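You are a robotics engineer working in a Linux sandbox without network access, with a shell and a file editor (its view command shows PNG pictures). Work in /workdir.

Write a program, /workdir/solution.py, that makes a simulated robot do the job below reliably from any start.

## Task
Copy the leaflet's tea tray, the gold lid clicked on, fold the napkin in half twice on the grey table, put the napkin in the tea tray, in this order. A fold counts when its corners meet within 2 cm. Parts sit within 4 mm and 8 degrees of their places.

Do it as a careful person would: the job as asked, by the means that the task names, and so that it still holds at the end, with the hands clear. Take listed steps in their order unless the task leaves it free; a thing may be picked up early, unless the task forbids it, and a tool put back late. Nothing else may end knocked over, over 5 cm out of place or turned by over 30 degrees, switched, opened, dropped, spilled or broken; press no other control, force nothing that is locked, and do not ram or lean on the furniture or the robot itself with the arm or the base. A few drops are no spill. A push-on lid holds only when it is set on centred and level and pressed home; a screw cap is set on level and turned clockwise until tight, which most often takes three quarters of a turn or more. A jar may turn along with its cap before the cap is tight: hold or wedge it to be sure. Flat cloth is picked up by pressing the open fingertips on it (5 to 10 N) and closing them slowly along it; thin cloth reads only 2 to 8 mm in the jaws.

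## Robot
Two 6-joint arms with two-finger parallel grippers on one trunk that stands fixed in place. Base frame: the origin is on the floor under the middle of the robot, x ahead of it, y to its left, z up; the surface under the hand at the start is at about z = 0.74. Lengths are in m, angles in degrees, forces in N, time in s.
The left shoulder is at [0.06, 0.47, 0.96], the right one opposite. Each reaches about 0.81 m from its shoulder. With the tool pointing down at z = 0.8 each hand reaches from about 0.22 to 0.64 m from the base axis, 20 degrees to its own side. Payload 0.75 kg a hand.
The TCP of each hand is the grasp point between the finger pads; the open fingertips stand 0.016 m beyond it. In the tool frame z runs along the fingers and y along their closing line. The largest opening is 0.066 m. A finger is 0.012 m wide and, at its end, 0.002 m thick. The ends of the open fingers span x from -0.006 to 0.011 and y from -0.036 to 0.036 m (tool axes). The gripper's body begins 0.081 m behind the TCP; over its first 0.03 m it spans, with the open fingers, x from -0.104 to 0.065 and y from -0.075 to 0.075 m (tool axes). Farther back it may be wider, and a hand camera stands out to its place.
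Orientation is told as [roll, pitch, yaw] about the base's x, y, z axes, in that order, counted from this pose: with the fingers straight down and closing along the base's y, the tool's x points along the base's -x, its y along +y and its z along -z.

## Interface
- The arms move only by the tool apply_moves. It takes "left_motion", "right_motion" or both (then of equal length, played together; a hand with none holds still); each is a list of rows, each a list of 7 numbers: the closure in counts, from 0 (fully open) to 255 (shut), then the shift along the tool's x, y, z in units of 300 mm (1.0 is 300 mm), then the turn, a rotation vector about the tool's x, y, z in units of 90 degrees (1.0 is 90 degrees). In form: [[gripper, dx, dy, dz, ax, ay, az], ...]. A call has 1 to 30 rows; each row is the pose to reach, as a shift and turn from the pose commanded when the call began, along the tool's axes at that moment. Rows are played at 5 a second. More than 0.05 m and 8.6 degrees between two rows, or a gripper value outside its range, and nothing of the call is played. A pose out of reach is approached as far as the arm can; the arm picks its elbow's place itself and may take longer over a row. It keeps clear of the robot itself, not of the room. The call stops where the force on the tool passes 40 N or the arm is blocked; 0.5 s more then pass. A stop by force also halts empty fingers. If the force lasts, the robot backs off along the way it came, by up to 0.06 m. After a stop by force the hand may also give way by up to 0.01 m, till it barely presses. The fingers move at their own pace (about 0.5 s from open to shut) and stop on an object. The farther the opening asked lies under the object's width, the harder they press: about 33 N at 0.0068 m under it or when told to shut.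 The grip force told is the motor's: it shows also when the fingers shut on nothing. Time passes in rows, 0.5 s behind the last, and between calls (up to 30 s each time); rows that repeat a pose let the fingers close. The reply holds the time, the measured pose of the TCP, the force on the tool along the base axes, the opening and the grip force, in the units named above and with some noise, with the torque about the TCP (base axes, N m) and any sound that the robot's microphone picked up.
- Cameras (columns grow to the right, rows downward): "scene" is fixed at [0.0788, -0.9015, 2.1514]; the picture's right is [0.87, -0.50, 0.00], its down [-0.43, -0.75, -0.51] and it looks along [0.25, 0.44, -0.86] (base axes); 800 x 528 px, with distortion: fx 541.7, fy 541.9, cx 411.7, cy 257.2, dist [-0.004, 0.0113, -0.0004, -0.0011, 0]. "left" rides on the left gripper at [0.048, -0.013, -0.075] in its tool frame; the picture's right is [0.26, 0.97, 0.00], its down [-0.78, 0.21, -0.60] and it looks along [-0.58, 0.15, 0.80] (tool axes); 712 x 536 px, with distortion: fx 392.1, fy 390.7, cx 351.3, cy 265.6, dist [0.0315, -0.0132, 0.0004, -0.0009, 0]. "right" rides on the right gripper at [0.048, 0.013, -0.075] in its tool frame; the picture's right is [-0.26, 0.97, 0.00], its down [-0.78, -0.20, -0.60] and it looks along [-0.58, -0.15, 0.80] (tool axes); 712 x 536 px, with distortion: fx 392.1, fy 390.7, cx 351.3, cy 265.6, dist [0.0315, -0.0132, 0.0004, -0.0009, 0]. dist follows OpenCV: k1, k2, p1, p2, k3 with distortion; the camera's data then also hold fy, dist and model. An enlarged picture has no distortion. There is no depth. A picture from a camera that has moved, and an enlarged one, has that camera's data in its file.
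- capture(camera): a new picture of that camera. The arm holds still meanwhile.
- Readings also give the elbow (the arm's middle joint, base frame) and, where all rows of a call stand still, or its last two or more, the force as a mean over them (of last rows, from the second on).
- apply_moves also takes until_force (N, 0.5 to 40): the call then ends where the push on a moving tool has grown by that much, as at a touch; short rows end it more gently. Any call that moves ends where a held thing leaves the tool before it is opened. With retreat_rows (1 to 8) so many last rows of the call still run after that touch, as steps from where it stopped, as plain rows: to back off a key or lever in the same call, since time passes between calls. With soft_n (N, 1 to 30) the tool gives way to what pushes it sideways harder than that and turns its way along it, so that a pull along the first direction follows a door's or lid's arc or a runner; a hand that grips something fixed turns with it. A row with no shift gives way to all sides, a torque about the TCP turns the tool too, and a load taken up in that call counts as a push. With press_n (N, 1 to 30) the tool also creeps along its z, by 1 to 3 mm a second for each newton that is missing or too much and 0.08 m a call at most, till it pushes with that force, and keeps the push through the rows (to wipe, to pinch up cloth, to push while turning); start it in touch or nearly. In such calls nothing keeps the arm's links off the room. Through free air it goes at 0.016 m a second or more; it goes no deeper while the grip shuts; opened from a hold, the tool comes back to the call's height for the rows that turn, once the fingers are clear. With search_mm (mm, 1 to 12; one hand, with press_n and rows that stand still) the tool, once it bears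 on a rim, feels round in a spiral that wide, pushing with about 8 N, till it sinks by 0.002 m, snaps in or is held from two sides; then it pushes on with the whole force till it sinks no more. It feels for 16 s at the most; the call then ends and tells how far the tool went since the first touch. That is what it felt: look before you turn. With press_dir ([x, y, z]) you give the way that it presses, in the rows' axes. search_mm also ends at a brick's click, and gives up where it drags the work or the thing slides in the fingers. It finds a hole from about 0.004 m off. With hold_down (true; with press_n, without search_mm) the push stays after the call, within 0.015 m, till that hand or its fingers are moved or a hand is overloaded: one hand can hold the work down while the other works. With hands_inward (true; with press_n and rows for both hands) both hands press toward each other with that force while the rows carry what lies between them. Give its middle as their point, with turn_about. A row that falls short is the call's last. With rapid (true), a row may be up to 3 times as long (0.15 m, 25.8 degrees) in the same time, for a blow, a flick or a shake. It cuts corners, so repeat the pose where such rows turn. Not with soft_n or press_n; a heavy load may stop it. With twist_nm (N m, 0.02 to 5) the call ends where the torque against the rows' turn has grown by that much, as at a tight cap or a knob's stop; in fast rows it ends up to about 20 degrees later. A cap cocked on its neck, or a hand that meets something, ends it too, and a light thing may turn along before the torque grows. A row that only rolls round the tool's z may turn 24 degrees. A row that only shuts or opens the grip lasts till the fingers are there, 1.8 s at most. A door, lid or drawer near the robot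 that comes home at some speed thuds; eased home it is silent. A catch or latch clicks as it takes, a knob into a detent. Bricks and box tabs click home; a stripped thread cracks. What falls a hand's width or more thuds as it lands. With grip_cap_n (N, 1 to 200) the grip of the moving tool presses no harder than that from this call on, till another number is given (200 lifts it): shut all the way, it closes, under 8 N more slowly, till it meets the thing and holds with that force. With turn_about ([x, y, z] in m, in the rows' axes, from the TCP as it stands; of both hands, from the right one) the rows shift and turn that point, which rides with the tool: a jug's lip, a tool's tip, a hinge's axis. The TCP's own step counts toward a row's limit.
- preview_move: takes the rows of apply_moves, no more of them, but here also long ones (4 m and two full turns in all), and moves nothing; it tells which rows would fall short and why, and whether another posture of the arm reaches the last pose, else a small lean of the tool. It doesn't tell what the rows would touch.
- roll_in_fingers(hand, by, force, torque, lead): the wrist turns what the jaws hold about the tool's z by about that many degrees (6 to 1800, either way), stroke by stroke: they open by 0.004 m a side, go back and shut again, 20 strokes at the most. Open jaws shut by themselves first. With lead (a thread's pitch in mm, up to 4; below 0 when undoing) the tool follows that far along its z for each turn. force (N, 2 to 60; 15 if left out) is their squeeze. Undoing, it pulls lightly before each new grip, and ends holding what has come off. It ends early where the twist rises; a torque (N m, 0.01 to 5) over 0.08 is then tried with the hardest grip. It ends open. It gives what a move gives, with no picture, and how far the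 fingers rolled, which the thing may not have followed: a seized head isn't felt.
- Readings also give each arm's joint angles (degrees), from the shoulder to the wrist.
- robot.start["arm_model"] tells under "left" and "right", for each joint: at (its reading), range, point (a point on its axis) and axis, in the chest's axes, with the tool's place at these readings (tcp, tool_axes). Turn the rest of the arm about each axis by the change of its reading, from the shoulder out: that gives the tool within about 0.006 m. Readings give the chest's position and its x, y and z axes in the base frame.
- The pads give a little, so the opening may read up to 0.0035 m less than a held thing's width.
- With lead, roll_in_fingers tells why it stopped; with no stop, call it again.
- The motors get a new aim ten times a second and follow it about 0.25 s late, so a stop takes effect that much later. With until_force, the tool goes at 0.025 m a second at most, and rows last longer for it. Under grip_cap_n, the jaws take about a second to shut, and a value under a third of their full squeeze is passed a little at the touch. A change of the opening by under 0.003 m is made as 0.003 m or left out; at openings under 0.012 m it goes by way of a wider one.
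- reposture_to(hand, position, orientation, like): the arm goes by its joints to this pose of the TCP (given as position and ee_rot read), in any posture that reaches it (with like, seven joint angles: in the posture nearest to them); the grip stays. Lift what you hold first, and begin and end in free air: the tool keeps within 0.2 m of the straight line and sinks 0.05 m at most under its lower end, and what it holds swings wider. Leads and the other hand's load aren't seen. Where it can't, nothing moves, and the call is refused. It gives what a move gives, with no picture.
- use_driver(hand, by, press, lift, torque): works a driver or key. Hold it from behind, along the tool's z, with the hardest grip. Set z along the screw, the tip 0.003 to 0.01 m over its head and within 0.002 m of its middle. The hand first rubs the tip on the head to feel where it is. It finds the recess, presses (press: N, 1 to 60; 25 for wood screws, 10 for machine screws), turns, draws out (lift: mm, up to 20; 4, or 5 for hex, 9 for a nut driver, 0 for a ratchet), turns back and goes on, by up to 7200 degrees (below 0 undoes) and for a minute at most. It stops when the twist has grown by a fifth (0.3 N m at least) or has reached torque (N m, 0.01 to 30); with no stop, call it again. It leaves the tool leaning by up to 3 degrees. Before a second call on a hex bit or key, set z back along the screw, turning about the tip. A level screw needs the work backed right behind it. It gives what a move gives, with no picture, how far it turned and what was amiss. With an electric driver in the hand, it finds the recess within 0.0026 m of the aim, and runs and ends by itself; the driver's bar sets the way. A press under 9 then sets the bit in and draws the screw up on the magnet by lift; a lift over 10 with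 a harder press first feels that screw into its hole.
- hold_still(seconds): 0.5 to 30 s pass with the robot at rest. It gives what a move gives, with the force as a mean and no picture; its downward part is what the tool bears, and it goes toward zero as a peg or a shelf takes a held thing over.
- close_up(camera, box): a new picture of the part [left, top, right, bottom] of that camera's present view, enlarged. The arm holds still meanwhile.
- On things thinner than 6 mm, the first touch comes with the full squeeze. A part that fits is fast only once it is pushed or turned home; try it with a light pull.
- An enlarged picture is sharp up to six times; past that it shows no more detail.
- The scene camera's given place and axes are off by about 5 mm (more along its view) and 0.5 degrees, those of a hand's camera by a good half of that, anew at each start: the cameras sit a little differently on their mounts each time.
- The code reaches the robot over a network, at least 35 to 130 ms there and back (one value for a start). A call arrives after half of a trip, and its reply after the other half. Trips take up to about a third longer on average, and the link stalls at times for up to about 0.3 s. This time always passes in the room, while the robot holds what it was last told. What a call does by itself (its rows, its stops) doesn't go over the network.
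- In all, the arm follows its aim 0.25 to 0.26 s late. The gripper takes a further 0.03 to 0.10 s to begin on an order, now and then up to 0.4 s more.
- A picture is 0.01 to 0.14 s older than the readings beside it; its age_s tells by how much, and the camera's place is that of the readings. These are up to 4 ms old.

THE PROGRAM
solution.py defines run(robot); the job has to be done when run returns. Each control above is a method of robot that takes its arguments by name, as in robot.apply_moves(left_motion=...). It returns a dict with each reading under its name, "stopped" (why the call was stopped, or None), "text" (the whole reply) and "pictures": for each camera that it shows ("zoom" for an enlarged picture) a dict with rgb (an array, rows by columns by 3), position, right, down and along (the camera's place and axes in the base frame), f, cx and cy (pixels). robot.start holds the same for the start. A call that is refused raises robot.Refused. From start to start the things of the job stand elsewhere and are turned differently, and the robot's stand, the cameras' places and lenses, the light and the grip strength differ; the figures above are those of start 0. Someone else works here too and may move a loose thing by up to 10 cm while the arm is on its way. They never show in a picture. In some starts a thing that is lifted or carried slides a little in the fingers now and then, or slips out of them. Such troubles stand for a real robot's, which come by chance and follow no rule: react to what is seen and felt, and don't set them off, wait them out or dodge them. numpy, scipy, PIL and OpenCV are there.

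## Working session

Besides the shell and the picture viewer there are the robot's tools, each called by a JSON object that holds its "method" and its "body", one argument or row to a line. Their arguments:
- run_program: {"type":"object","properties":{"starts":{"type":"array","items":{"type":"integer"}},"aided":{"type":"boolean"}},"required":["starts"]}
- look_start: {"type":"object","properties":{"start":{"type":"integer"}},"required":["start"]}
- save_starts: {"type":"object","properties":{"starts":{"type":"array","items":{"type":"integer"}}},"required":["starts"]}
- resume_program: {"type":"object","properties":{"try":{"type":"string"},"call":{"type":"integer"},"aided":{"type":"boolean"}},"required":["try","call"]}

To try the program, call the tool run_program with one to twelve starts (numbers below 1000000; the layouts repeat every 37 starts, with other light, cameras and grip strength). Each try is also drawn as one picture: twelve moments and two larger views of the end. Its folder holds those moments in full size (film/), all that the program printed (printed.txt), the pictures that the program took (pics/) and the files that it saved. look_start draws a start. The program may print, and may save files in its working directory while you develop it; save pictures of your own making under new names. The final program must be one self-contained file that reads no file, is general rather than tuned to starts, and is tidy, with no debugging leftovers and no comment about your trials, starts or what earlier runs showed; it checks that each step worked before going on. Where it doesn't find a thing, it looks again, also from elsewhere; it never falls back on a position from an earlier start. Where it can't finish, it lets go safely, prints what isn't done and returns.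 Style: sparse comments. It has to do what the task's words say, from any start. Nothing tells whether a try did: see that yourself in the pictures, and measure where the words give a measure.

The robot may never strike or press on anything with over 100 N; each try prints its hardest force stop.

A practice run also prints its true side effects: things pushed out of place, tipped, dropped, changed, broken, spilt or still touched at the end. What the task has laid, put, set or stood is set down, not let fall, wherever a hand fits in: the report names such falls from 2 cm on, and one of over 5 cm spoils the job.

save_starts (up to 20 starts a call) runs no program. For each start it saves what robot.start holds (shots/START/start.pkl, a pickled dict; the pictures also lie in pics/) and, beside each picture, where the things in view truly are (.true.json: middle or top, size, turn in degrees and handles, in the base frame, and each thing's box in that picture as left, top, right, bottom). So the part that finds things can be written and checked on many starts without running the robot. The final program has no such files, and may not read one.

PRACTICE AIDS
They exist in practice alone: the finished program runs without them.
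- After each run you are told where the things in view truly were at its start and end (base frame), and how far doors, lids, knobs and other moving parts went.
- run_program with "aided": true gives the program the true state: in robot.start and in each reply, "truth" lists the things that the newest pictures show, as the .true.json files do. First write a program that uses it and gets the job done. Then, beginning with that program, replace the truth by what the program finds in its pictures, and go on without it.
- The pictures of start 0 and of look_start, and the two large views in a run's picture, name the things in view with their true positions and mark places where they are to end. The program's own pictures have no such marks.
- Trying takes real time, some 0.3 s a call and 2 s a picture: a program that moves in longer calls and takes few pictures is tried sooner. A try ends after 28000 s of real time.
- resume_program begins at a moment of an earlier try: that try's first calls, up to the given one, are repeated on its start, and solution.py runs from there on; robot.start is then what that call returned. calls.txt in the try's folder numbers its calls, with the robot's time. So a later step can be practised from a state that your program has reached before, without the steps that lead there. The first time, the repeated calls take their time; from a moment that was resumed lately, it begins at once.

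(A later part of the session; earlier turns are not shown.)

```bash
cd /workdir && cat src/e_cloth.py src/f_run.py; cat dev/t_c.py dev/t_all.py dev/util2.py
```

```text
CLOTH_Z, CELL, SIDE = TABLE_Z + 0.002, 0.002, 0.343
CLOTH_AREA = (0.12, -0.72), (0.82, 0.42)
RIDGE_OPENING = 0.053
X, Y = np.eye(2)


def turned(vector, degrees):
    return about_z(np.radians(degrees))[:2, :2] @ vector


def heading_of(vector):
    return np.degrees(np.arctan2(vector[1], vector[0]))


def rolled(axes, degrees):
    return turn(np.radians([degrees, 0, 0])) @ axes


def orange(view, colours, redder=0.1):
    tones = np.log((colours + 5) / (view.arm.grey + 5))
    return (tones[..., 0] - tones[..., 2] > 0.5) & (tones[..., 0] - tones[..., 1] > redder) & (colours[..., 0] > 30)


def edge_beyond(view, point, out, z, span=0.008):
    """How far beyond the point the cloth ends, or None if that does not show."""
    steps = np.arange(-0.02, 0.02, 0.0004)
    points = point + np.linspace(-span, span, 9)[:, None, None] * turned(out, 90) + steps[:, None] * out
    pixels = view.project(np.dstack([points, np.full(points.shape[:2], z)]))
    cloth, shown = orange(view, view.sample(pixels)), view.shows(pixels)
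    ends = cloth[:, :-1] & ~cloth[:, 1:] & shown[:, :-1] & shown[:, 1:]
    found = [steps[np.flatnonzero(line)[-1]] + 0.0002 for line in ends if line.any()]
    return np.median(found) if len(found) > 2 else None


def cloth_before_fingers(view, offsets):
    """How far the cloth reaches out from the fingertips toward the camera, at offsets along their closing line."""
    place, axes = view.tool
    steps, tip = np.arange(-0.006, 0.025, 0.0004), place + axes @ [0.0086, 0, 0.015]
    points = tip + np.multiply.outer(offsets, at(unit(axes[:2, 1]), 0))[:, None] + steps[:, None] * at(unit(axes[:2, 0]), 0)
    colours = view.sample(view.project(points))
    return np.where(orange(view, colours) & (colours[..., 0] > 45), steps, steps[0]).max(1)


def attempt(step, tries=4):
    for _ in range(tries - 1):
        try:
            return step()
        except Trouble as trouble:
            print(trouble)
    return step()


class Outline:
    """The napkin's outline on the table or in the tray, gathered from pictures."""

    def __init__(self, bench, in_tray=False):
        self.bench, self.in_tray, self.votes = bench, in_tray, 0
        self.rim, self.unseen = np.zeros((0, 2)), np.zeros((0, 2))

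    def add(self, view):
        z = CLOTH_Z + 0.008 * self.in_tray
        points, colours, shown = view.from_above(z, *CLOTH_AREA, CELL)
        rays = unit(view.eye - points)
        slopes = rays / rays[..., 2:]
        if self.in_tray:
            cloth = orange(view, colours, 0.33) & self.bench.over_tray(points, 0.04)
        else:
            cloth = orange(view, colours) & ~self.bench.over_tray(points, 0.004) & ~self.bench.over_tray(points + TRAY_HEIGHT * slopes, 0.004)
        for thing in self.bench.obstacles():
            offsets, flat = (thing.place - points)[..., :2], slopes[..., :2]
            heights = np.clip((offsets * flat).sum(2) / (norm(flat) ** 2 + 1e-9), 0, thing.place[2] + thing.kind.height - z)
            shown &= norm(offsets - flat * heights[..., None]) > thing.kind.radius + 0.004
        shown &= rays[..., 2] > 0.5
        self.votes = self.votes + np.where(cloth, 1, -1) * shown * (rays[..., 2] / norm(view.eye - points)) ** 3
        blobs = cv2.morphologyEx((self.votes > 0).astype(np.uint8), cv2.MORPH_OPEN, np.ones((3, 3)))
        contours = cv2.findContours(blobs, cv2.RETR_EXTERNAL, cv2.CHAIN_APPROX_NONE)[0]
        contours = [c for c in contours if points[c[:, 0, 1], c[:, 0, 0], 0].min() < 0.62 and len(c) > 30]
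        if contours:
            columns, rows = max(contours, key=cv2.contourArea)[:, 0].T
            self.rim = points[rows, columns, :2]
            self.unseen = self.rim[cv2.dilate((self.votes == 0).astype(np.uint8), np.ones((5, 5)))[rows, columns] > 0]

    def box(self):
        """The axes of the smallest rectangle around it, the first one roughly ahead, and its size along them."""
        axes = about_z(np.radians((cv2.minAreaRect(self.rim.astype(np.float32))[2] + 45) % 90 - 45))[:2, :2]
        return axes, np.ptp(self.rim @ axes, axis=0)

    def corners(self):
        """Near right, far right, far left and near left."""
        return self.rim[np.argmax(self.rim @ self.box()[0] @ box_corners((-1, -1), (1, 1)).T, 0)]

    def corner_near(self, corner, middle):
        near = self.rim[norm(self.rim - corner) < 0.04]
        found = near[np.argmax(near @ (corner - middle))] if len(near) else None
        return None if found is None or np.any(norm(self.unseen - found) < 0.008) else found


class Napkin:
    """Folds the napkin and lays it in the tray. Each fold is made by lifting the cloth at its midline till both halves
    hang, and laying them down together."""

    def __init__(self, bench):
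        self.bench, self.arms, self.left, self.right = bench, bench.arms, bench.left, bench.right
        self.floor = {arm: CLOTH_Z for arm in self.arms}
        self.middle = self.crease = self.outline = None

    def look_at(self, arm, points, heading, outline):
        """Adds a picture that shows the points, from as near and as steep as can be."""
        points, best = np.c_[points, [CLOTH_Z] * len(points)], None
        middle = points.mean(0)
        for distance in (0.16, 0.2, 0.25, 0.3, 0.36, 0.42):
            for swivel in range(-120, 121, 15):
                pose = self.bench.view_pose(arm, middle, distance, swivel)
                if pose and self.bench.free(pose):
                    rays = compose(pose, arm.camera)[0] - points
                    cost = 200 * max(0.025 - arm.margins(pose, points).min(), 0) + 5 * (norm(rays) ** 2 / rays[:, 2]).max()
                    cost += abs(arm.bearing(middle) + swivel - heading) / 150
                    if best is None or cost < best[0]:
                        best = cost, pose
        if best:
            arm.open_to(FULL_OPENING)
            self.bench.travel(arm, best[1])
            arm.resync()
            outline.add(arm.look())
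        return outline

    def complete(self, outline, looks=8):
        """Looks wherever the outline is still unseen."""
        guesses = [(0.4, 0.1), (0.4, -0.1), (0.55, 0.0), (0.3, 0.0), (0.45, 0.25), (0.5, -0.2), (0.3, 0.2), (0.6, 0.15)]
        for swivel, guess in zip([0, 0, 30, -30, 50, -50, 15, -15][:looks], guesses):
            if len(outline.rim) and len(outline.unseen) < 6:
                break
            near = (norm(outline.unseen[:, None] - outline.unseen) < 0.08).sum(1)
            point = at(outline.unseen[np.argmax(near)] if len(near) else guess, CLOTH_Z)
            arm = self.left if point[1] > 0.03 else self.right
            self.bench.park(self.bench.other(arm))
            arm.open_to(FULL_OPENING)
            poses = (self.bench.view_pose(arm, point, distance, angle) for distance in (0.36, 0.25) for angle in (swivel, 0))
            self.bench.travel(arm, next((pose for pose in poses if pose and self.bench.free(pose)), self.bench.rest_pose(arm)))
            outline.add(arm.look())
        if not len(outline.rim):
            raise GiveUp("the napkin was not found")
        return outline

    def find(self):
        self.bench.napkin = self.complete(Outline(self.bench), 5).corners()
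        self.middle = self.bench.napkin.mean(0)
        LOG('napkin', (self.bench.napkin * 1000).round().tolist())

    def above(self, poses, height):
        return {arm: (at(point, self.floor[arm] + height), axes) for arm, (point, axes) in poses.items()}

    def approach(self, poses, opening, height):
        for arm, (tips, axes) in self.above(poses, height).items():
            arm.open_to(opening)
            self.bench.travel(arm, (tips - axes @ PINCH, axes))
            arm.resync()

    def edge_shift(self, arm, point, out, within):
        """How far outward of the expected point the hovering hand sees the cloth's edge."""
        shift = edge_beyond(arm.look(), point, out, self.floor[arm], 0.016)
        LOG('  edge', arm.side, shift and round(shift * 1000, 1))
        if shift is None or abs(shift) > within:
            raise Trouble("the napkin is not where it was")
        return shift

    def touch_down(self, poses, forces):
        glide([self.above(poses, 0.009)], 0.01)
        for arm, (tips, axes) in self.above(poses, 0.006).items():
            arm.settle(tips - axes @ PINCH, axes, 0.001, 2)
        glide([self.above(poses, 0.001)], 0.003)
        press({arm: forces[arm] for arm in poses})

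    def lift(self, arms, height, shift=(0, 0)):
        glide([self.above({arm: (arm.tips()[:2] + shift, arm.pose()[1]) for arm in arms}, height)], 0.007)
        for arm in arms:
            arm.resync()

    def withdraw(self):
        for arm in self.arms:
            arm.open_to(FULL_OPENING)
            arm.resync()
        glide([{arm: (arm.tips() + [0.02, 0.05 * arm.outward, 0.05], arm.pose()[1]) for arm in self.arms}], 0.025)

    @staticmethod
    def work_jaws(forces, opening, still=(0, 0)):
        """Slowly moves the pressed fingertips to an opening. The finger that lies toward `still` stays where it is."""
        for _ in range(5):
            start, end = max(arm.read("opening") for arm in forces), max(opening, 0.014)
            widths = np.r_[np.linspace(start, end, 2 + int(abs(start - end) / 0.0052)) if abs(start - end) > 0.004 else [], opening]
            shifts = (start - np.r_[widths[1:], opening]) / 2 + 0.003 * np.sign(start - opening)
            poses = {arm: forward(arm.side, arm.aim) for arm in forces}
            plans = {arm: [inverse(arm.side, place + shift * at(still, 0), axes) for shift in shifts] for arm, (place, axes) in poses.items()}
            stopped = send(plans, widths)["stopped"]
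            if not stopped or "reach" in stopped:
                break
            for arm in forces:
                arm.open_to(min(other.read("opening") for other in forces))
            press(forces)
        for arm in forces:
            arm.open_to(opening)

    def undo_pinch(self, forces, why, opening=RIDGE_OPENING, still=(0, 0)):
        press(forces)
        self.work_jaws(forces, opening, still)
        self.lift(list(forces), 0.05)
        raise Trouble(why)

    def lay(self, pose, way, pace):
        """Runs the hands briskly along a way of (ahead, height), so that the hanging cloth trails out flat behind them."""
        for arm in self.arms:
            arm.resync()
        run = np.r_[0, np.cumsum(norm(np.diff(way, axis=0)))]
        marks = np.r_[np.linspace(0, run[-1] - 0.012, 1 + int(np.ceil((run[-1] - 0.012) / pace)))[1:], run[-1] - 0.003, run[-1]]
        stops = [pose(np.interp(mark, run, way[:, 0]), np.interp(mark, run, way[:, 1]), mark / run[-1]) for mark in marks]
        plans = {arm: arm.aims_for([arm.drawn_in(tips - axes @ PINCH, axes) for tips, axes in (stop[arm] for stop in stops)]) for arm in self.arms}
        if send(plans, rapid=True)["stopped"]:
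            glide(stops[-1:], 0.02)

    def side_axes(self, arm, point, heading, lean):
        """Axes leaning toward a heading, by as much more as the reach needs."""
        for more in range(0, 26, 2):
            axes = hand_axes(heading, lean + more)
            if arm.reaches(at(point, CLOTH_Z) - axes @ PINCH, axes, 0.007):
                break
        return axes

    def side_middle(self, arm, corners, heading):
        """The middle of the edge on the hand's side, as that hand sees it from close by."""
        expected = corners[2:] if arm is self.left else corners[:2]
        outline, found = self.look_at(arm, expected, heading, Outline(self.bench)), []
        for corner in expected:
            seen = outline.corner_near(corner, corners.mean(0))
            if seen is None:
                seen = self.look_at(arm, [corner], heading, Outline(self.bench)).corner_near(corner, corners.mean(0))
            if seen is None or norm(seen - corner) > 0.025:
                raise Trouble("the napkin is not where it was")
            found.append(seen)
        LOG('  corners', arm.side, ((found - expected) * 1000).round().tolist(), round(norm(found[0] - found[1]) * 1000))
        return np.mean(found, 0)

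    def pinch_flat(self):
        """Pinches up the flat napkin's midline at its left and right edges."""
        corners = self.complete(Outline(self.bench)).corners()
        along, poses = unit(corners[1] + corners[2] - corners[0] - corners[3]), {}
        outs = {arm: arm.outward * turned(along, 90) for arm in self.arms}
        for arm, out in outs.items():
            self.bench.park(self.bench.other(arm))
            point = self.side_middle(arm, corners, heading_of(-out)) - 0.015 * out
            poses[arm] = point, self.side_axes(arm, point, heading_of(-out), 14)
        self.approach(poses, RIDGE_OPENING, 0.03)
        for arm, out in outs.items():
            self.edge_shift(arm, poses[arm][0] + 0.015 * out, out, 0.009)
        forces = dict.fromkeys(self.arms, 7)
        self.touch_down(poses, forces)
        self.work_jaws(forces, 0)
        LOG('PINCH 1', [arm.read('opening') for arm in self.arms], [np.round(arm.tips() * 1000).tolist() for arm in self.arms])
        if min(arm.read("opening") for arm in self.arms) < 0.0006:
            self.undo_pinch(forces, "the napkin's midline was not caught")
        for arm, (_, axes) in poses.items():
            self.floor[arm] = arm.tips()[2] - 0.001 - 0.005 * abs(axes[2, 0])
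        return min(corners[:, 0].min(), self.bench.tray.place[0] - TRAY_HALF[0])

    def fold_once(self):
        near = max(0.275, attempt(self.pinch_flat) - 0.008)
        half = norm(self.left.tips() - self.right.tips()) / 2 + 0.0015
        self.middle = np.array([near + SIDE / 4, 0.05])

        def pose(ahead, height, share=0.0):
            tilt = about_y(np.radians(8 * max(2 * share - 1, 0)))
            return {arm: arm.tilted(at(self.middle + [ahead - 0.131, arm.outward * half], self.floor[arm] + height),
                                    tilt @ hand_axes(-90 * arm.outward, 14), -X) for arm in self.arms}

        self.lift(self.arms, 0.02)
        glide([{arm: arm.tilted(at(arm.tips(), TABLE_Z + 0.187), arm.pose()[1], X) for arm in self.arms}], 0.012)
        glide([pose(0, 0.185), pose(0, 0.165)], 0.012)
        self.lay(pose, np.array([(0, 0.165), (0.085, 0.151), (0.125, 0.122), (0.17, 0.072), (0.215, 0.014)]), 0.04)
        send({arm: [arm.aim] for arm in self.arms}, [0.018])
        glide([pose(0.239, 0.018, 1), pose(0.243, 0.04)], 0.008)
        self.withdraw()
        self.bench.park(self.left)

    def see_strip(self):
        """The middles of the once folded napkin's open edge and crease, and the direction of its length."""
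        outline = Outline(self.bench)
        self.bench.park(self.left)
        self.look_at(self.right, self.middle + box_corners((-0.086, -0.172), (0.086, -0.02)), 30, outline)
        self.bench.park(self.right)
        self.look_at(self.left, self.middle + box_corners((-0.086, -0.02), (0.086, 0.172)), 0, outline)
        corners = self.complete(outline).corners()
        self.middle, along = corners.mean(0), unit(corners[2] + corners[3] - corners[0] - corners[1])
        depths, lengths = (outline.rim - self.middle) @ turned(along, -90), (outline.rim - self.middle) @ along
        size = outline.box()[1]
        LOG('  strip', (size * 1000).round(), round(heading_of(along)), (self.middle * 1000).round()); GAPS('FOLD 1')
        if size[0] > SIDE / 2 + 0.06 or abs(size[1] - SIDE) > 0.06:
            raise GiveUp("the first fold went wrong")
        middles = []
        for side in (-1, 1):
            edge = np.median(depths[(abs(lengths) < 0.03) & (depths * side > 0)])
            ends = lengths[abs(depths - edge + side * 0.028) < 0.008]
            middles.append(self.middle + edge * turned(along, -90) + (ends.max() + ends.min()) / 2 * along)
        LOG('  skew', round((middles[1] - middles[0]) @ along * 1000, 1))
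        return *middles, along

    def pinch_strip(self):
        """Pinches up the strip's midline at the crease, and so near the open edge that the fingers drag both layers."""
        left, right = self.arms
        near, far, along = self.see_strip()
        across, forces = turned(along, -90), {left: 9, right: 7}
        poses = {left: (far - V['li'] * across + V['dl'] * along, hand_axes(heading_of(across), 6)),
                 right: (near + (V['in'] + 0.0022) * across + V['dr'] * along, hand_axes(heading_of(across) + 2, 40))}
        self.approach(poses, RIDGE_OPENING, 0.025)
        shift, touching = self.edge_shift(right, near, -across, 0.012), self.arms
        for again in (True, True, False):
            poses[right] = poses[right][0] - shift * across, poses[right][1]
            self.touch_down({arm: poses[arm] for arm in touching}, forces)
            insets = cloth_before_fingers(right.look(), np.array([-1, 1]) * (right.read("opening") / 2 - 0.003))
            LOG('  inset', (insets * 1000).round(1))
            shift, touching = np.clip(insets.mean() - V['in'] - 0.0005, -0.004, 0.004), [right]
            if not again or abs(shift) < 0.0016:
                break
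            self.lift(touching, 0.012)
        LOG('  pressed', [((a.tips()[:2] - poses[a][0]) * 1000).round(1).tolist() for a in self.arms])
        self.work_jaws(forces, 0)
        reaches = cloth_before_fingers(right.look(), np.array([-12, 12, -3, -1.5, 0, 1.5, 3]) / 1000)
        GAPS('2 pinched'); LOG('  notch', (reaches * 1000).round(), [arm.read('opening') for arm in self.arms], [((a.tips()[:2] - poses[a][0]) * 1000).round(1).tolist() for a in self.arms])
        if V.pop('force_undo', 0): self.undo_pinch(forces, "forced")  #D
        if reaches[:2].min() - reaches[2:].min() < 0.004 or min(arm.read("opening") for arm in self.arms) < 0.0006:
            self.undo_pinch(forces, "the fingers did not catch both layers")

    def fold_again(self):
        attempt(self.pinch_strip, 5)
        left, right = self.arms
        half = norm(left.tips() - right.tips()) / 2 - 0.001
        x, start, end = right.tips()[0] + half, (left.tips() + right.tips())[1] / 2, 0.02

        def pose(ahead, height, share=0.0):
            y = end + 0.215 - ahead
            axes = {left: rolled(hand_axes(0, np.interp(y, (0.02, 0.12), (16, 6))), V['lt'] * share), right: rolled(hand_axes(0, 40), V['rt'] * share)}
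            return {arm: arm.tilted(np.array([x + arm.outward * half, y, self.floor[arm] + height]), axes[arm], Y) for arm in self.arms}

        self.lift(self.arms, 0.02)
        ahead = end + 0.215 - start
        glide([pose(ahead, 0.05), pose(ahead - 0.01, 0.12), pose(ahead - 0.02, 0.19)], 0.012)
        right.look(); GAPS('2 hang0')  #D
        glide([pose(0, 0.186), pose(0, 0.168)], 0.012)
        self.lay(pose, np.array([(0, 0.168), (0.095, 0.144), (0.132, 0.119), (0.17, 0.072), (0.215, 0.016)]), 0.045)
        glide([pose(0.211, 0.009, 1)], 0.004)
        self.crease, self.middle = (left.tips() + right.tips())[1] / 2, np.array([x, end + 0.07])
        send({arm: [arm.aim] for arm in self.arms}, [0.024])
        glide([pose(0.211, 0.05)], 0.008)
        self.withdraw()
        self.see_square()

    def see_square(self):
        self.bench.park(self.right)
        self.outline = self.complete(self.look_at(self.left, self.middle + box_corners((-0.1, -0.1), (0.1, 0.1)), -50, Outline(self.bench)))
        self.middle = self.outline.corners().mean(0)
        self.bench.park(self.left)
        LOG('  square', (self.outline.box()[1] * 1000).round(), ((self.outline.corners() - [0, self.crease]) * 1000).round().tolist()); GAPS('FOLD 2')

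    def pinch_square(self):
        """Pinches the last crease: the inner finger holds all layers down while the outer one sweeps the crease up to it."""
        arm, rim = self.right, self.outline.rim
        x = self.outline.corners()[:2, 0].mean()
        edge = np.array([x, rim[abs(rim[:, 0] - x) < 0.02, 1].min()])
        opening = V['stand'] + V['gap']
        point = np.array([x, np.clip(self.crease, edge[1], edge[1] + 0.024) + V['stand'] - opening / 2])
        poses, forces = {arm: (point, rolled(self.side_axes(arm, point, 0, 20), 2))}, {arm: V['F']}
        self.approach(poses, opening, 0.05)
        LOG('  crease edge', round((self.crease - edge[1]) * 1000))
        try:
            self.edge_shift(arm, edge, -Y, 0.016)
            self.touch_down(poses, forces)
            self.work_jaws(forces, 0, Y)
            LOG('PINCH 3', arm.read('opening')); arm.look(); GAPS('3 pinched')
            if arm.read("opening") < 0.0006:
                self.undo_pinch(forces, "the folded napkin was not caught", opening, Y)
        except Trouble:
            self.see_square()
            raise

    def put_in_tray(self):
        """Draws the folded napkin by its last crease over the rim into the basin."""
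        attempt(self.pinch_square)
        arm, tray, xs = self.right, self.bench.tray, self.outline.rim[:, 0]
        x = BASIN[:, 0].mean() + 0.004 + np.clip(arm.tips()[0] - (xs.min() + xs.max()) / 2, -0.005, 0.015)

        def pose(y, height, roll):
            return {arm: arm.tilted(self.bench.on_tray([x, y, height]), tray.axes @ rolled(hand_axes(0, 8), roll), Y)}

        self.lift([arm], 0.02)
        self.lift([arm], V['H'] - 0.002, -0.01 * Y)
        before = min(TRAY_HALF[1] + 0.03, arm.tips()[1] - tray.place[1] - 0.05)
        glide([pose(before, V['H'], 5), pose(0.09, V['H'] + 0.003, 5), pose(-0.03, V['H'] - 0.002, 5), pose(-0.07, 0.02, 15)], 0.01)
        arm.look(); GAPS('3 laid')  #D
        arm.set_opening(0.018)
        glide([pose(-0.095, 0.03, 15), pose(-0.105, 0.08, 15)], 0.008)
        self.square_up()

    def see_in_tray(self):
        """The napkin's outline in the tray's frame."""
        tray, outline = self.bench.tray, Outline(self.bench, True)
        points = tray.place[:2] + box_corners(BASIN[0] + [0, 0.07], BASIN[1]) @ tray.axes[:2, :2].T
        for heading in (20, 70, -30):
            self.look_at(self.right, points, heading, outline)
            if len(outline.rim) and len(outline.unseen) < 6:
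                break
            points = outline.unseen[::5] if len(outline.unseen) else points
        if not len(outline.rim):
            raise GiveUp("the napkin is not in the tray")
        rim = (outline.rim - tray.place[:2]) @ tray.axes[:2, :2]
        LOG('  in tray', ((rim.min(0) - BASIN[0]) * 1000).round(), ((rim.max(0) - BASIN[1]) * 1000).round(), (outline.box()[1] * 1000).round(), len(outline.unseen)); GAPS('IN TRAY')
        return rim

    def square_up(self):
        """Slides the napkin's loose edges against the basin's wall, which evens out the layers."""
        arm, rim = self.right, self.see_in_tray()
        low, high = rim.min(0), rim.max(0)
        start = np.array([low[0] + V['wx'], high[1] - 0.055])
        goal = start + [BASIN[:, 0].mean() - (low[0] + high[0]) / 2, BASIN[1, 1] - high[1] + V['push']]
        self.floor[arm] = TABLE_Z + 0.008
        poses = {arm: (self.bench.on_tray(at(start, 0))[:2], hand_axes(20, 6))}
        self.approach(poses, 0.012, 0.04)
        glide([self.above(poses, 0.012), self.above(poses, 0.003)], 0.008)
        press({arm: 4})
        for _ in range(2):
            (place, axes), shift = forward(arm.side, arm.aim), at((self.bench.on_tray(at(goal, 0)) - arm.tips())[:2], 0)
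            count = 2 + int(norm(shift) / 0.008)
            play({arm: [inverse(arm.side, place + share * shift, axes) for share in np.arange(1, count + 1) / count]})
        self.lift([arm], 0.06)
        self.see_in_tray()


def clear_hands(bench):
    for arm in bench.arms:
        try:
            if arm.held:
                bench.put_aside(arm)
            arm.set_opening(FULL_OPENING)
            if arm.pose()[0][2] < 0.86:
                bench.back_off(arm, 0.06)
            bench.travel(arm, bench.rest_pose(arm))
        except (Trouble, arm.robot.Refused) as trouble:
            print(f"The {arm.side} hand could not be parked: {trouble}")


def run(robot):
    bench = Bench(robot)
    robot.bench = bench  #D
    napkin = Napkin(bench)
    steps = [("laying the tea tray", (bench.survey, napkin.find, bench.lay_tray)), ("the first fold", (napkin.fold_once,)),
             ("the second fold", (napkin.fold_again,)), ("putting the napkin in the tray", (napkin.put_in_tray,))]
    try:
        while steps:
            for action in steps[0][1]:
                action()
            steps.pop(0)
    except (Trouble, GiveUp, robot.Refused) as trouble:
        print(f"Not done: {', '.join(name for name, _ in steps)}, because {trouble}.")
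    clear_hands(bench)
def main(robot):
    k=variant(robot)
    dl,ins,stand,wx,undo=[(2,8.5,16,86,0),(6,8.5,16,60,0),(10,8.5,16,86,0),(6,7,12,86,0),(2,7,12,60,1),(10,7,12,86,0),(6,8.5,12,60,1),(10,8.5,16,60,0),(6,7,16,86,0),(2,8.5,12,86,0),(10,7,16,60,0),(6,8.5,12,86,0)][k]
    V.update(dl=dl/1000,stand=stand/1000,wx=wx/1000,force_undo=undo); V['in']=ins/1000; LOG('VARIANT',(dl,ins,stand,wx,undo))
    b=prepare(robot); N=Napkin(b)
    N.fold_once(); N.fold_again(); N.put_in_tray()
def main(robot):
    ROBOT[0]=robot; whole(robot)

def truth(robot,name): return [t for t in robot.truth if t['name']==name]
def zoom_at(robot,P,half):
    p=robot.start['pictures']['scene']; q=np.array([p['right'],p['down'],p['along']])@(np.array(P)-p['position'])
    c=q[:2]/q[2]*p['f']+[p['cx'],p['cy']]; h=max(half/q[2]*p['f'],44)
    c=np.clip(c,[1.5*h,h],[800-1.5*h,528-h])
    return robot.close_up(camera='scene',box=[int(c[0]-1.5*h),int(c[1]-h),int(c[0]+1.5*h),int(c[1]+h)])
LAYOUTS={0: [0.337, 0.706, 0.357, -0.218], 1: [0.383, 0.282, 0.285, -0.044], 2: [0.38, 0.452, 0.287, -0.018], 3: [0.279, 0.757, 0.284, -0.046], 4: [0.343, 0.239, 0.342, -0.083], 5: [0.309, 0.173, 0.34, -0.089], 6: [0.373, 0.188, 0.339, -0.097], 7: [0.354, 0.223, 0.284, -0.049], 8: [0.399, 0.237, 0.283, -0.051], 9: [0.244, 0.777, 0.283, -0.054], 10: [0.37, 0.194, 0.347, -0.059], 11: [0.317, 0.157, 0.268, -0.109], 12: [0.338, 0.34, 0.348, -0.044], 13: [0.395, 0.221, 0.348, -0.051], 14: [0.339, 0.701, 0.418, -0.235], 15: [0.345, 0.694, 0.267, -0.111], 16: [0.341, 0.7, 0.318, -0.153], 17: [0.318, 0.726, 0.333, -0.118], 18: [0.359, 0.214, 0.285, -0.041], 19: [0.46, 0.352, 0.339, -0.098], 20: [0.416, 0.328, 0.287, -0.024], 21: [0.352, 0.274, 0.346, -0.061], 22: [0.334, 0.252, 0.337, -0.104], 23: [0.359, 0.213, 0.344, -0.078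], 24: [0.406, 0.316, 0.349, -0.041], 25: [0.398, 0.306, 0.35, -0.033], 26: [0.377, 0.179, 0.333, -0.116], 27: [0.365, 0.204, 0.33, -0.127], 28: [0.372, 0.191, 0.267, -0.111], 29: [0.357, 0.217, 0.344, -0.072], 30: [0.334, 0.253, 0.339, -0.095], 31: [0.381, 0.17, 0.324, -0.141], 32: [0.392, 0.359, 0.347, -0.054], 33: [0.343, 0.694, 0.392, -0.244], 34: [0.359, 0.288, 0.287, -0.028], 35: [0.286, 0.752, 0.279, -0.074], 36: [0.364, 0.205, 0.274, -0.091]}
def which(robot): return min(LAYOUTS,key=lambda i:norm(np.array(robot.start['left_position'][:2]+robot.start['right_position'][:2])-LAYOUTS[i]))
SC12={12: (-0.3769, 1.0848), 49: (0.3934, -0.9767), 86: (-0.6427, 0.8131), 123: (0.0127, -1.225), 160: (-0.4568, 0.7088), 197: (0.0865, -1.0333), 234: (0.0844, -0.0973), 271: (0.0328, 0.0136), 308: (0.1175, -0.895), 345: (0.2874, -0.9891), 382: (0.1424, -0.6385), 419: (-0.1519, -0.9445)}
def variant(robot):
    if 'KK' in globals(): return KK
    p=robot.start['pictures'].get('scene',{'position':[0,0]})['position'][:2]; v=list(SC12.values())
    return min(range(len(v)),key=lambda i:norm(np.subtract(p,v[i])))
def spread(robot):
    k=own(robot); return None if k is None else int(1000*norm(k[:,None]-k).max())

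def own(robot):
    t=truth(robot,'napkin'); return np.array(t[0]['own_corners']) if t and 'own_corners' in t[0] else None
ROBOT=[None]
def GAPS(tag):
    robot=ROBOT[0]; t=truth(robot,'napkin') if robot.truth else None
    if t and 'own_corners' in t[0]:
        k=np.array(t[0]['own_corners'])*1000; LOG(tag,'GAPS',str([(k[j]-k[i]).round().astype(int).tolist() for i,j in((0,3),(1,2),(0,1),(3,2))]).replace(', ',','),'S',int(norm(k[:,None]-k).max()),'top',t[0].get('top_z'))
    else: LOG(tag)
def prepare(robot):
    b=Bench(robot); robot.bench=b; ROBOT[0]=robot; b.survey()
    b.park(b.right)
    b.travel(b.left,b.view_pose(b.left,at((.38,-.12),.74),.33,-10)); v=b.left.look(); f=v.fit_tray(b.tray.place,b.tray.axes,[.012,.012,.006,.02,.02,.03])
    if f.share>.48 and f.count>80: b.tray.seen(v,f); b.calibrate()
    LOG('left sees tray',round(f.share,2),f.count)
    return b
V=dict(li=.016,dl=.006,dr=.001,F=9,H=.033,lt=10,rt=10,stand=.016,gap=.038,wx=.086,push=.014); V['in']=.0085
```

```bash
cd /workdir && sed -n 75,275p src/d_job.py; cat dev/e40.py
```

```text
        points = pose[0] + hand_points(FULL_OPENING) @ pose[1].T
        above_tray = np.all(points[self.over_tray(points, margin), 2] > TABLE_Z + TRAY_HEIGHT + margin)
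        return above_tray and clearance(points, self.obstacles()) > margin and points[:, 0].min() > 0.165

    def route(self, arm, goal, margin=0.014):
        """The lowest way to a pose, up, across and down, that keeps the hand and its load off everything."""
        start, points = arm.pose(), hand_points(FULL_OPENING if arm.held is None else arm.read("opening"))
        if arm.held:
            points = np.vstack([points, arm.held.local[0] + body_points(arm.held.kind) @ arm.held.local[1].T])
        across = np.cross(unit(at(goal[0] - start[0], 0)), UP)
        middle = turn(turn_vector(goal[1] @ start[1].T) / 2) @ start[1]
        for lift in np.arange(0, 0.2, 0.015):
            for aside in (0, 0.05, -0.05, 0.1, -0.1):
                lows = [TABLE_Z + (0.022 if arm.held else 0.012) + 0.018 * self.over_tray(p, 0.05) - (points @ axes.T)[:, 2].min() + lift for p, axes in (start, goal)]
                ends = [(at(p, max(p[2], *lows)), axes) for p, axes in (start, goal)]
                stops = [ends[0]] + [((ends[0][0] + ends[1][0]) / 2 + aside * across, middle)] * bool(aside) + [ends[1]]
                poses = arm.line(stops[1:], 0.02, stops[0])
                if all(arm.reaches(*pose) and pose[0][0] > 0.23 for pose in poses):
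                    if clearance(np.vstack([p + points @ axes.T for p, axes in poses[1:-1] or poses]), self.obstacles()) > margin:
                        return stops[int(norm(ends[0][0] - start[0]) < 0.002):] + [goal] * bool(norm(ends[1][0] - goal[0]) > 1e-6)
        return None

    def travel(self, arm, goal):
        for _ in range(3):
            stops = self.route(arm, goal) or self.route(arm, goal, 0.002)
            if stops is None:
                place, axes = arm.pose()
                stops = [(at(place, max(place[2], 0.95)), axes), self.rest_pose(arm, 0.97), (at(goal[0], max(goal[0][2], 0.95)), goal[1]), goal]
            stopped = arm.move(*stops)["stopped"]
            self.check_hold(arm)
            if stopped:
                arm.resync()
            if not stopped or norm(arm.pose()[0] - goal[0]) < 0.012:
                return
            if "reach" not in stopped and "left the tool" not in stopped:
                break
        raise Trouble(f"the {arm.side} arm was stopped on its way: {stopped}")

    @staticmethod
    def check_hold(arm):
        if arm.held and arm.read("opening") < arm.held.kind.width * 0.6 - 0.004:
            name, arm.held = arm.held.kind.name, None
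            raise Slipped(f"the {name} slipped out")

    @staticmethod
    def rest_pose(arm, z=0.95):
        return np.array([0.42, 0.33 * arm.outward, z]), hand_axes(-20 * arm.outward)

    def other(self, arm):
        return self.right if arm is self.left else self.left

    def park(self, arm):
        if arm.pose()[0][1] * arm.outward < 0.25:
            self.travel(arm, self.rest_pose(arm))

    @staticmethod
    def back_off(arm, height):
        """Lifts the open hand to where it sees what lies under it."""
        place, axes = arm.pose()
        arm.open_to(FULL_OPENING)
        arm.move((place + height * UP - 0.03 * at(axes[:, 2], 0) - 0.012 * axes[:, 0], axes))
        arm.resync()

    @staticmethod
    def view_pose(arm, point, distance, swivel=0):
        """A pose from which the point shows clear of the fingers, from as straight above as the arm can."""
        ray = unit(np.array([0.002, 0, 0.06]) - arm.camera[0])
        for lean in range(-18, 50, 4):
            axes = hand_axes(arm.bearing(point) + swivel, lean)
            place = point - axes @ (arm.camera[0] + distance * ray)
            if arm.reaches(place, axes, 0.01) and place[0] > 0.24:
                return place, axes
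        return None

    def notice(self, view, low, high):
        """Enters the loose parts that a picture shows within an area."""
        doubt, wanted, seen = self.doubt(view.arm), list(PARTS), []
        for thing in self.placed:
            wanted.remove(thing.kind)
        z = TABLE_Z + SOCKET_DEPTH * self.over_tray(at(np.add(low, high) / 2, TABLE_Z), -0.02)
        for fit in view.find_parts(dict.fromkeys(wanted), low, high, z, doubt, self.placed):
            if any(norm((fit.place - thing.place)[:2]) < 0.035 for thing in self.placed):
                continue
            same = [thing for thing in self.loose if thing.kind is fit.kind and thing not in seen]
            same.sort(key=lambda thing: norm((thing.place - fit.place)[:2]))
            known = same and any(look[0] is view.arm for look in same[0].looks)
            if same and norm((same[0].place - fit.place)[:2]) < 0.004 + 1.6 * doubt * norm(fit.place - view.eye) + 0.015 * (not known):
                thing = same[0]
            else:
                if same and len(same) + sum(thing.kind is fit.kind for thing in seen) >= wanted.count(fit.kind):
                    self.loose.remove(same[0])
                thing = Thing(fit.kind, self.level(fit.place))
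                self.loose.append(thing)
                self.landmarks.append(thing)
            thing.seen(view, fit)
            seen.append(thing)
        self.calibrate()
        return seen

    def search(self, arm, low, high, found, distance=0.36):
        """Looks over an area, from the pose that shows most that is unseen, till found() or all is seen."""
        if found():
            return True
        self.park(self.other(arm))
        arm.open_to(FULL_OPENING)
        cells = np.array([(x, y, TABLE_Z + 0.02) for x in np.arange(low[0], high[0], 0.025) for y in np.arange(low[1], high[1], 0.025)])
        need = np.ones(len(cells))
        poses = [self.view_pose(arm, cell, distance, swivel) for cell in cells[::1 + len(cells) // 65] for swivel in (-35, 0, 35)]
        poses = [pose for pose in poses if pose and self.free(pose) and pose[0][1] * arm.outward > -0.1]
        steep = [unit(compose(pose, arm.camera)[0] - cells)[:, 2] for pose in poses]
        shown = [(arm.margins(pose, cells) > 0.03) * np.clip(3 * sine - 1.6, 0, 0.9) for pose, sine in zip(poses, steep)]
        for _ in range(10):
            if found() or not poses:
                break
            gains = np.array(shown) @ need
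            best = int(np.argmax(gains))
            if gains[best] < 4:
                break
            need *= 1 - shown.pop(best)
            self.travel(arm, poses.pop(best))
            self.notice(arm.look(), low, high)
        return bool(found())

    def all_known(self):
        return len(self.loose) + len(self.placed) >= len(PARTS)

    def locate(self, kind):
        def found():
            return [thing for thing in self.loose if thing.kind is kind]

        tray_area = self.tray.place[:2] - TRAY_HALF, self.tray.place[:2] + TRAY_HALF
        for arm, area, distance in ((self.left, PARTS_AREA, 0.36), (self.right, MIDDLE_AREA, 0.3), (self.right, tray_area, 0.25),
                                    (self.left, PARTS_AREA, 0.22)):
            if self.search(arm, *area, found, distance):
                return min(found(), key=lambda thing: thing.place[1])
        raise GiveUp(f"the {kind.name} was not found standing on the table")

    def find_tray(self):
        arm = self.right
        for point in ((0.45, -0.38), (0.5, -0.28), (0.5, -0.5), (0.38, -0.2), (0.58, -0.4)):
            self.travel(arm, self.view_pose(arm, at(point, TABLE_Z), 0.38))
            view = arm.look()
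            fit = view.find_tray(self.doubt(arm))
            if fit and fit.share > 0.6 - 0.02 * len(self.placed) and fit.count > 200:
                break
        else:
            raise GiveUp("the tray was not found")
        if self.tray.looks and norm((fit.place - self.tray.place)[:2]) > 0.008:
            self.tray = Thing(None)
            self.landmarks.append(self.tray)
        self.tray.seen(view, fit)
        self.calibrate()
        for thing in self.placed:
            thing.place = self.on_tray(thing.spot)
        for offset, distance, swivel in (((0.08, -0.06), 0.22, -30), ((0.08, 0.09), 0.2, 25)):
            pose = self.view_pose(arm, self.on_tray(at(offset, TRAY_HEIGHT)), distance, swivel)
            if pose and self.free(pose) and not arm.held:
                self.travel(arm, pose)
                self.see_tray(arm.look(), 2)

    def see_tray(self, view, slack=1.0):
        things = self.obstacles() + ([view.arm.held.seen_from(view.tool)] if view.arm.held else [])
        mark = self.tray.axes.T @ (view.tool[0] - self.tray.place) * [1, 1, 0]

        def edges(place, axes, eye):
            return tray_edges(place - axes @ mark, axes, eye)

        spread = np.array([0.003, 0.003, 0.002, 0.008, 0.008, 0.01]) * slack
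        fit = view.fit(edges, self.on_tray(mark), self.tray.axes, spread, things, TRAY_TINT)
        fit.place = fit.place - fit.axes @ mark
        LOG(f"    tray fit {fit.share:.2f} {fit.count} {np.round((fit.place + fit.axes @ mark - self.on_tray(mark)) * 1000, 1)}")
        if fit.share < 0.45 or fit.count < 30:
            return None
        if fit.count > 100:
            self.tray.seen(view, fit)
            self.calibrate()
        return fit

    @staticmethod
    def grasp_pose(kind, place, axes):
        return place + max(kind.grasp, 0.003 + 0.006 * norm(axes[:2, 2])) * UP - axes @ PINCH, axes

    def grasp_costs(self, arm, kind, place, lean, opening, things):
        """For each heading at which the hand can hold the part at that place: (cost, heading)."""
        points, costs = hand_points(opening), []
        for swivel in range(-120, 121, 10):
            tool, axes = self.grasp_pose(kind, place, hand_axes(arm.bearing(place) + swivel, lean))
            if arm.reaches(tool, axes, 0.003) and arm.reaches(tool + 0.04 * UP, axes, 0.002):
                hand = tool + points @ axes.T
                room = clearance(np.vstack([hand, hand + 0.025 * UP, hand - 0.03 * axes[:, 2]]), things)
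                if room > 0.001 and hand[points[:, 2] < 0, 2].min() > TABLE_Z + 0.008:
                    tight = max(0.016 - room, 0) / 0.003
                    straight = max(0.45 - inverse(arm.side, tool, axes)[4], 0) / 0.1
                    stretch = max(arm.span(tool, axes) - 0.57, 0) / 0.015 + 3 * (not arm.reaches(tool, axes, 0.008))
                    costs.append((tight ** 2 + straight ** 2 + stretch ** 2 + (swivel / 60) ** 2, arm.bearing(place) + swivel))
        return costs

    def plan(self, arm, thing, goals):
        """The hand's axes for taking the part, the goal to set it on, from a list of (place, cost), and the axes there."""
        kind, things, best = thing.kind, self.obstacles(thing), None
        for lean in range(0, 51, 5):
exec(open('/workdir/dev/lab.py').read())
tot=bad=miss=0
for f in [g for r in sys.argv[1:] for g in sorted(glob.glob(f'runs/{r}_start*'))]:
    L=load(f); T=true_things(int(f.split('start')[1])); P=[(NAMES[t['name']],np.array(t['centre'])) for t in T if t['name'] in NAMES]
    for e in [e for e in L if e[0]=='capture' and e[1]['camera']=='left'][:4]:
        v=view_at(L,e[2]['n']); F=v.find_parts(dict.fromkeys(PARTS),*PARTS_AREA,.74,.05)
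        s=''
        for fit in F:
            k,p=min(P,key=lambda kp:norm((kp[1]-fit.place)[:2])); d=norm((p-fit.place)[:2]); tot+=1
            if k is not fit.kind or d>.045: bad+=1; s+=' BAD %s(%s %d sh %.2f %s)'%(fit.kind.name,k.name,d*1000,fit.share,v.looks(fit.kind,fit))
        print(f[5:],e[2]['n'],len(F),s)
print(tot,bad)
```

```bash
cd /workdir && ls runs | sed 's/_start.*//' | uniq -c | tr '\n' ' '; cat dev/lab.py | head -50; ls dev | tr '\n' ' '
```

```text
      1 002       1 004       1 005       2 006       2 007       2 008       8 009       4 010       3 011       4 012       4 013       4 014       7 016       8 017       8 018       8 019       8 020       8 021      10 022       8 023       8 024      10 025      10 026      10 027      10 028      10 029      10 030      10 031      10 032      10 033      10 034      10 035      12 037      12 038      12 039      12 040      12 041      12 042      12 043      12 044      12 045      12 046      12 047       4 048       4 049 import pickle,json,glob,time,sys
import numpy as np, cv2
np.set_printoptions(precision=2,suppress=True,linewidth=200)
def LOG(*a): print(*a)
for f in sorted(glob.glob('/workdir/src/[a-e]_*.py')): exec(compile(open(f).read(),f,'exec'))
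NAMES={'small tea cup':CUP,'honey pot':POT,'honey pot lid':POT_LID,'tea caddy':CADDY,'caddy lid':GOLD_LID,'tea strainer':STRAINER}
def load(run):
    L=pickle.load(open(run+'/log.pkl','rb'))
    for e in L:
        for p in (e[2].get('pictures') or {}).values():
            if isinstance(p['rgb'],bytes): p['rgb']=cv2.imdecode(np.frombuffer(p['rgb'],np.uint8),1)
    return L
def true_things(s):
    T={}
    for c in ('scene','right','left'):
        for t in json.load(open(f'/workdir/shots/{s%37}/pics/000_{c}.true.json'))['things']:
            T[(t['name'],tuple(t.get('centre',[0])) if 'cup' in t['name'] else 0)]=t
    return list(T.values())
def draw(v,pts,im=None,col=(0,0,255)):
    if im is None: im=np.ascontiguousarray(v.rgb[:,:,::-1].astype(np.uint8))
    for u in v.project(pts): cv2.circle(im,(int(u[0]*8),int(u[1]*8)),8,col,-1,cv2.LINE_AA,3)
    return im
def sheet(ims,name,cols=3,w=600):
    ims=[cv2.resize(i,(w,int(w*ims[0].shape[0]/ims[0].shape[1])),interpolation=cv2.INTER_AREA) for i in ims]
    while len(ims)%cols: ims.append(ims[0]*0)
    cv2.imwrite(name,np.vstack([np.hstack(ims[i:i+cols]) for i in range(0,len(ims),cols)]),[1,88])
class FA:
    def __init__(s,side,entry):
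        s.side=side; s.bias,s.camera,s.grey,_=entry[2]['arms'][side]; s.readings=entry[3]; s.greys=[]; s.held=None
    read=Arm.read; joints=Arm.joints; pose=Arm.pose; tips=Arm.tips
def view_at(L,n):
    e=[e for e in L if e[0]=='capture' and e[2]['n']==n][0]; side=e[1]['camera']; return View(e[2]['pictures'][side],FA(side,e))
def call_of(run,tag):
    import re
    return [int(l[1:].split()[0]) for l in open(run+'/log.txt') if re.search(tag,l)]
base0.py cl.py cloth0.py data.py e1.py e10.py e11.py e12.py e13.py e14.py e15.py e2.pkl e2.py e20.py e21.py e22.py e23.py e24.py e25.py e26.py e27.py e28.py e3.py e30.py e31.py e32.py e33.py e34.py e35.py e36.py e37.py e38.py e39.py e4.pkl e4.py e40.py e5.py e6.pkl e6.py e7.py e8.py e9.pkl e9.py fg.py fg2.py fg3.py fit0.pkl fit0.py fr.py fr2.py fr3.py g.sh kin.py lab.py leaf.py m.jpg m1.jpg m1.py m2.jpg m2.py m3.jpg m3.py m4.py m5.py mk.sh mock.py mont.py n001.jpg n002.jpg n003.jpg n004.jpg n005.jpg n006.jpg n007.jpg n008.jpg n009.jpg n010.jpg n011.jpg n012.jpg n013.jpg n014.jpg n015.jpg n016.jpg n017.jpg n018.jpg n019.jpg n020.jpg n021.jpg n022.jpg n023.jpg n024.jpg n025.jpg n026.jpg n027.jpg n028.jpg n029.jpg n030.jpg n031.jpg n032.jpg n033.jpg n034.jpg n035.jpg n036.jpg n037.jpg n038.jpg n039.jpg n040.jpg n041.jpg n042.jpg n043.jpg n044.jpg n045.jpg n046.jpg n047.jpg n048.jpg n049.jpg n050.jpg n051.jpg n052.jpg n053.jpg n054.jpg n055.jpg n056.jpg n057.jpg n058.jpg n059.jpg n060.jpg n061.jpg n062.jpg n063.jpg n064.jpg n065.jpg n066.jpg n067.jpg n068.jpg n069.jpg n070.jpg n071.jpg n072.jpg n073.jpg n074.jpg n075.jpg n076.jpg n077.jpg n078.jpg n079.jpg n080.jpg n081.jpg n082.jpg n083.jpg n084.jpg n085.jpg n086.jpg n087.jpg n088.jpg n089.jpg n090.jpg n091.jpg n092.jpg n093.jpg n094.jpg n095.jpg n096.jpg n097.jpg n098.jpg n099.jpg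 n100.jpg n101.jpg n102.jpg n103.jpg n104.jpg n105.jpg old ov0.jpg ov1.jpg ov2.jpg ov3.jpg ov4.jpg ov5.jpg ov6.jpg overview.py overview.txt pk.py prof.py pt.py q.py rec.py stats.py t_a2.py t_all.py t_b2.py t_c.py t_c2.py t_cl.py t_ctl.py t_d2.py t_data.py t_e.py t_e2.py t_f2.py t_fold.py t_g.py t_g2.py t_h2.py t_i2.py t_j2.py t_k2.py t_l2.py t_m.py t_m1.py t_m2.py t_mid.py t_n.py t_n2.py t_p.py t_pinch.py t_q.py t_r.py t_s.py t_t.py t_tray.py t_u.py t_v.py t_w.py t_x.py t_y.py t_z.py tx.py util.py util2.py v0.py zs.py 
```

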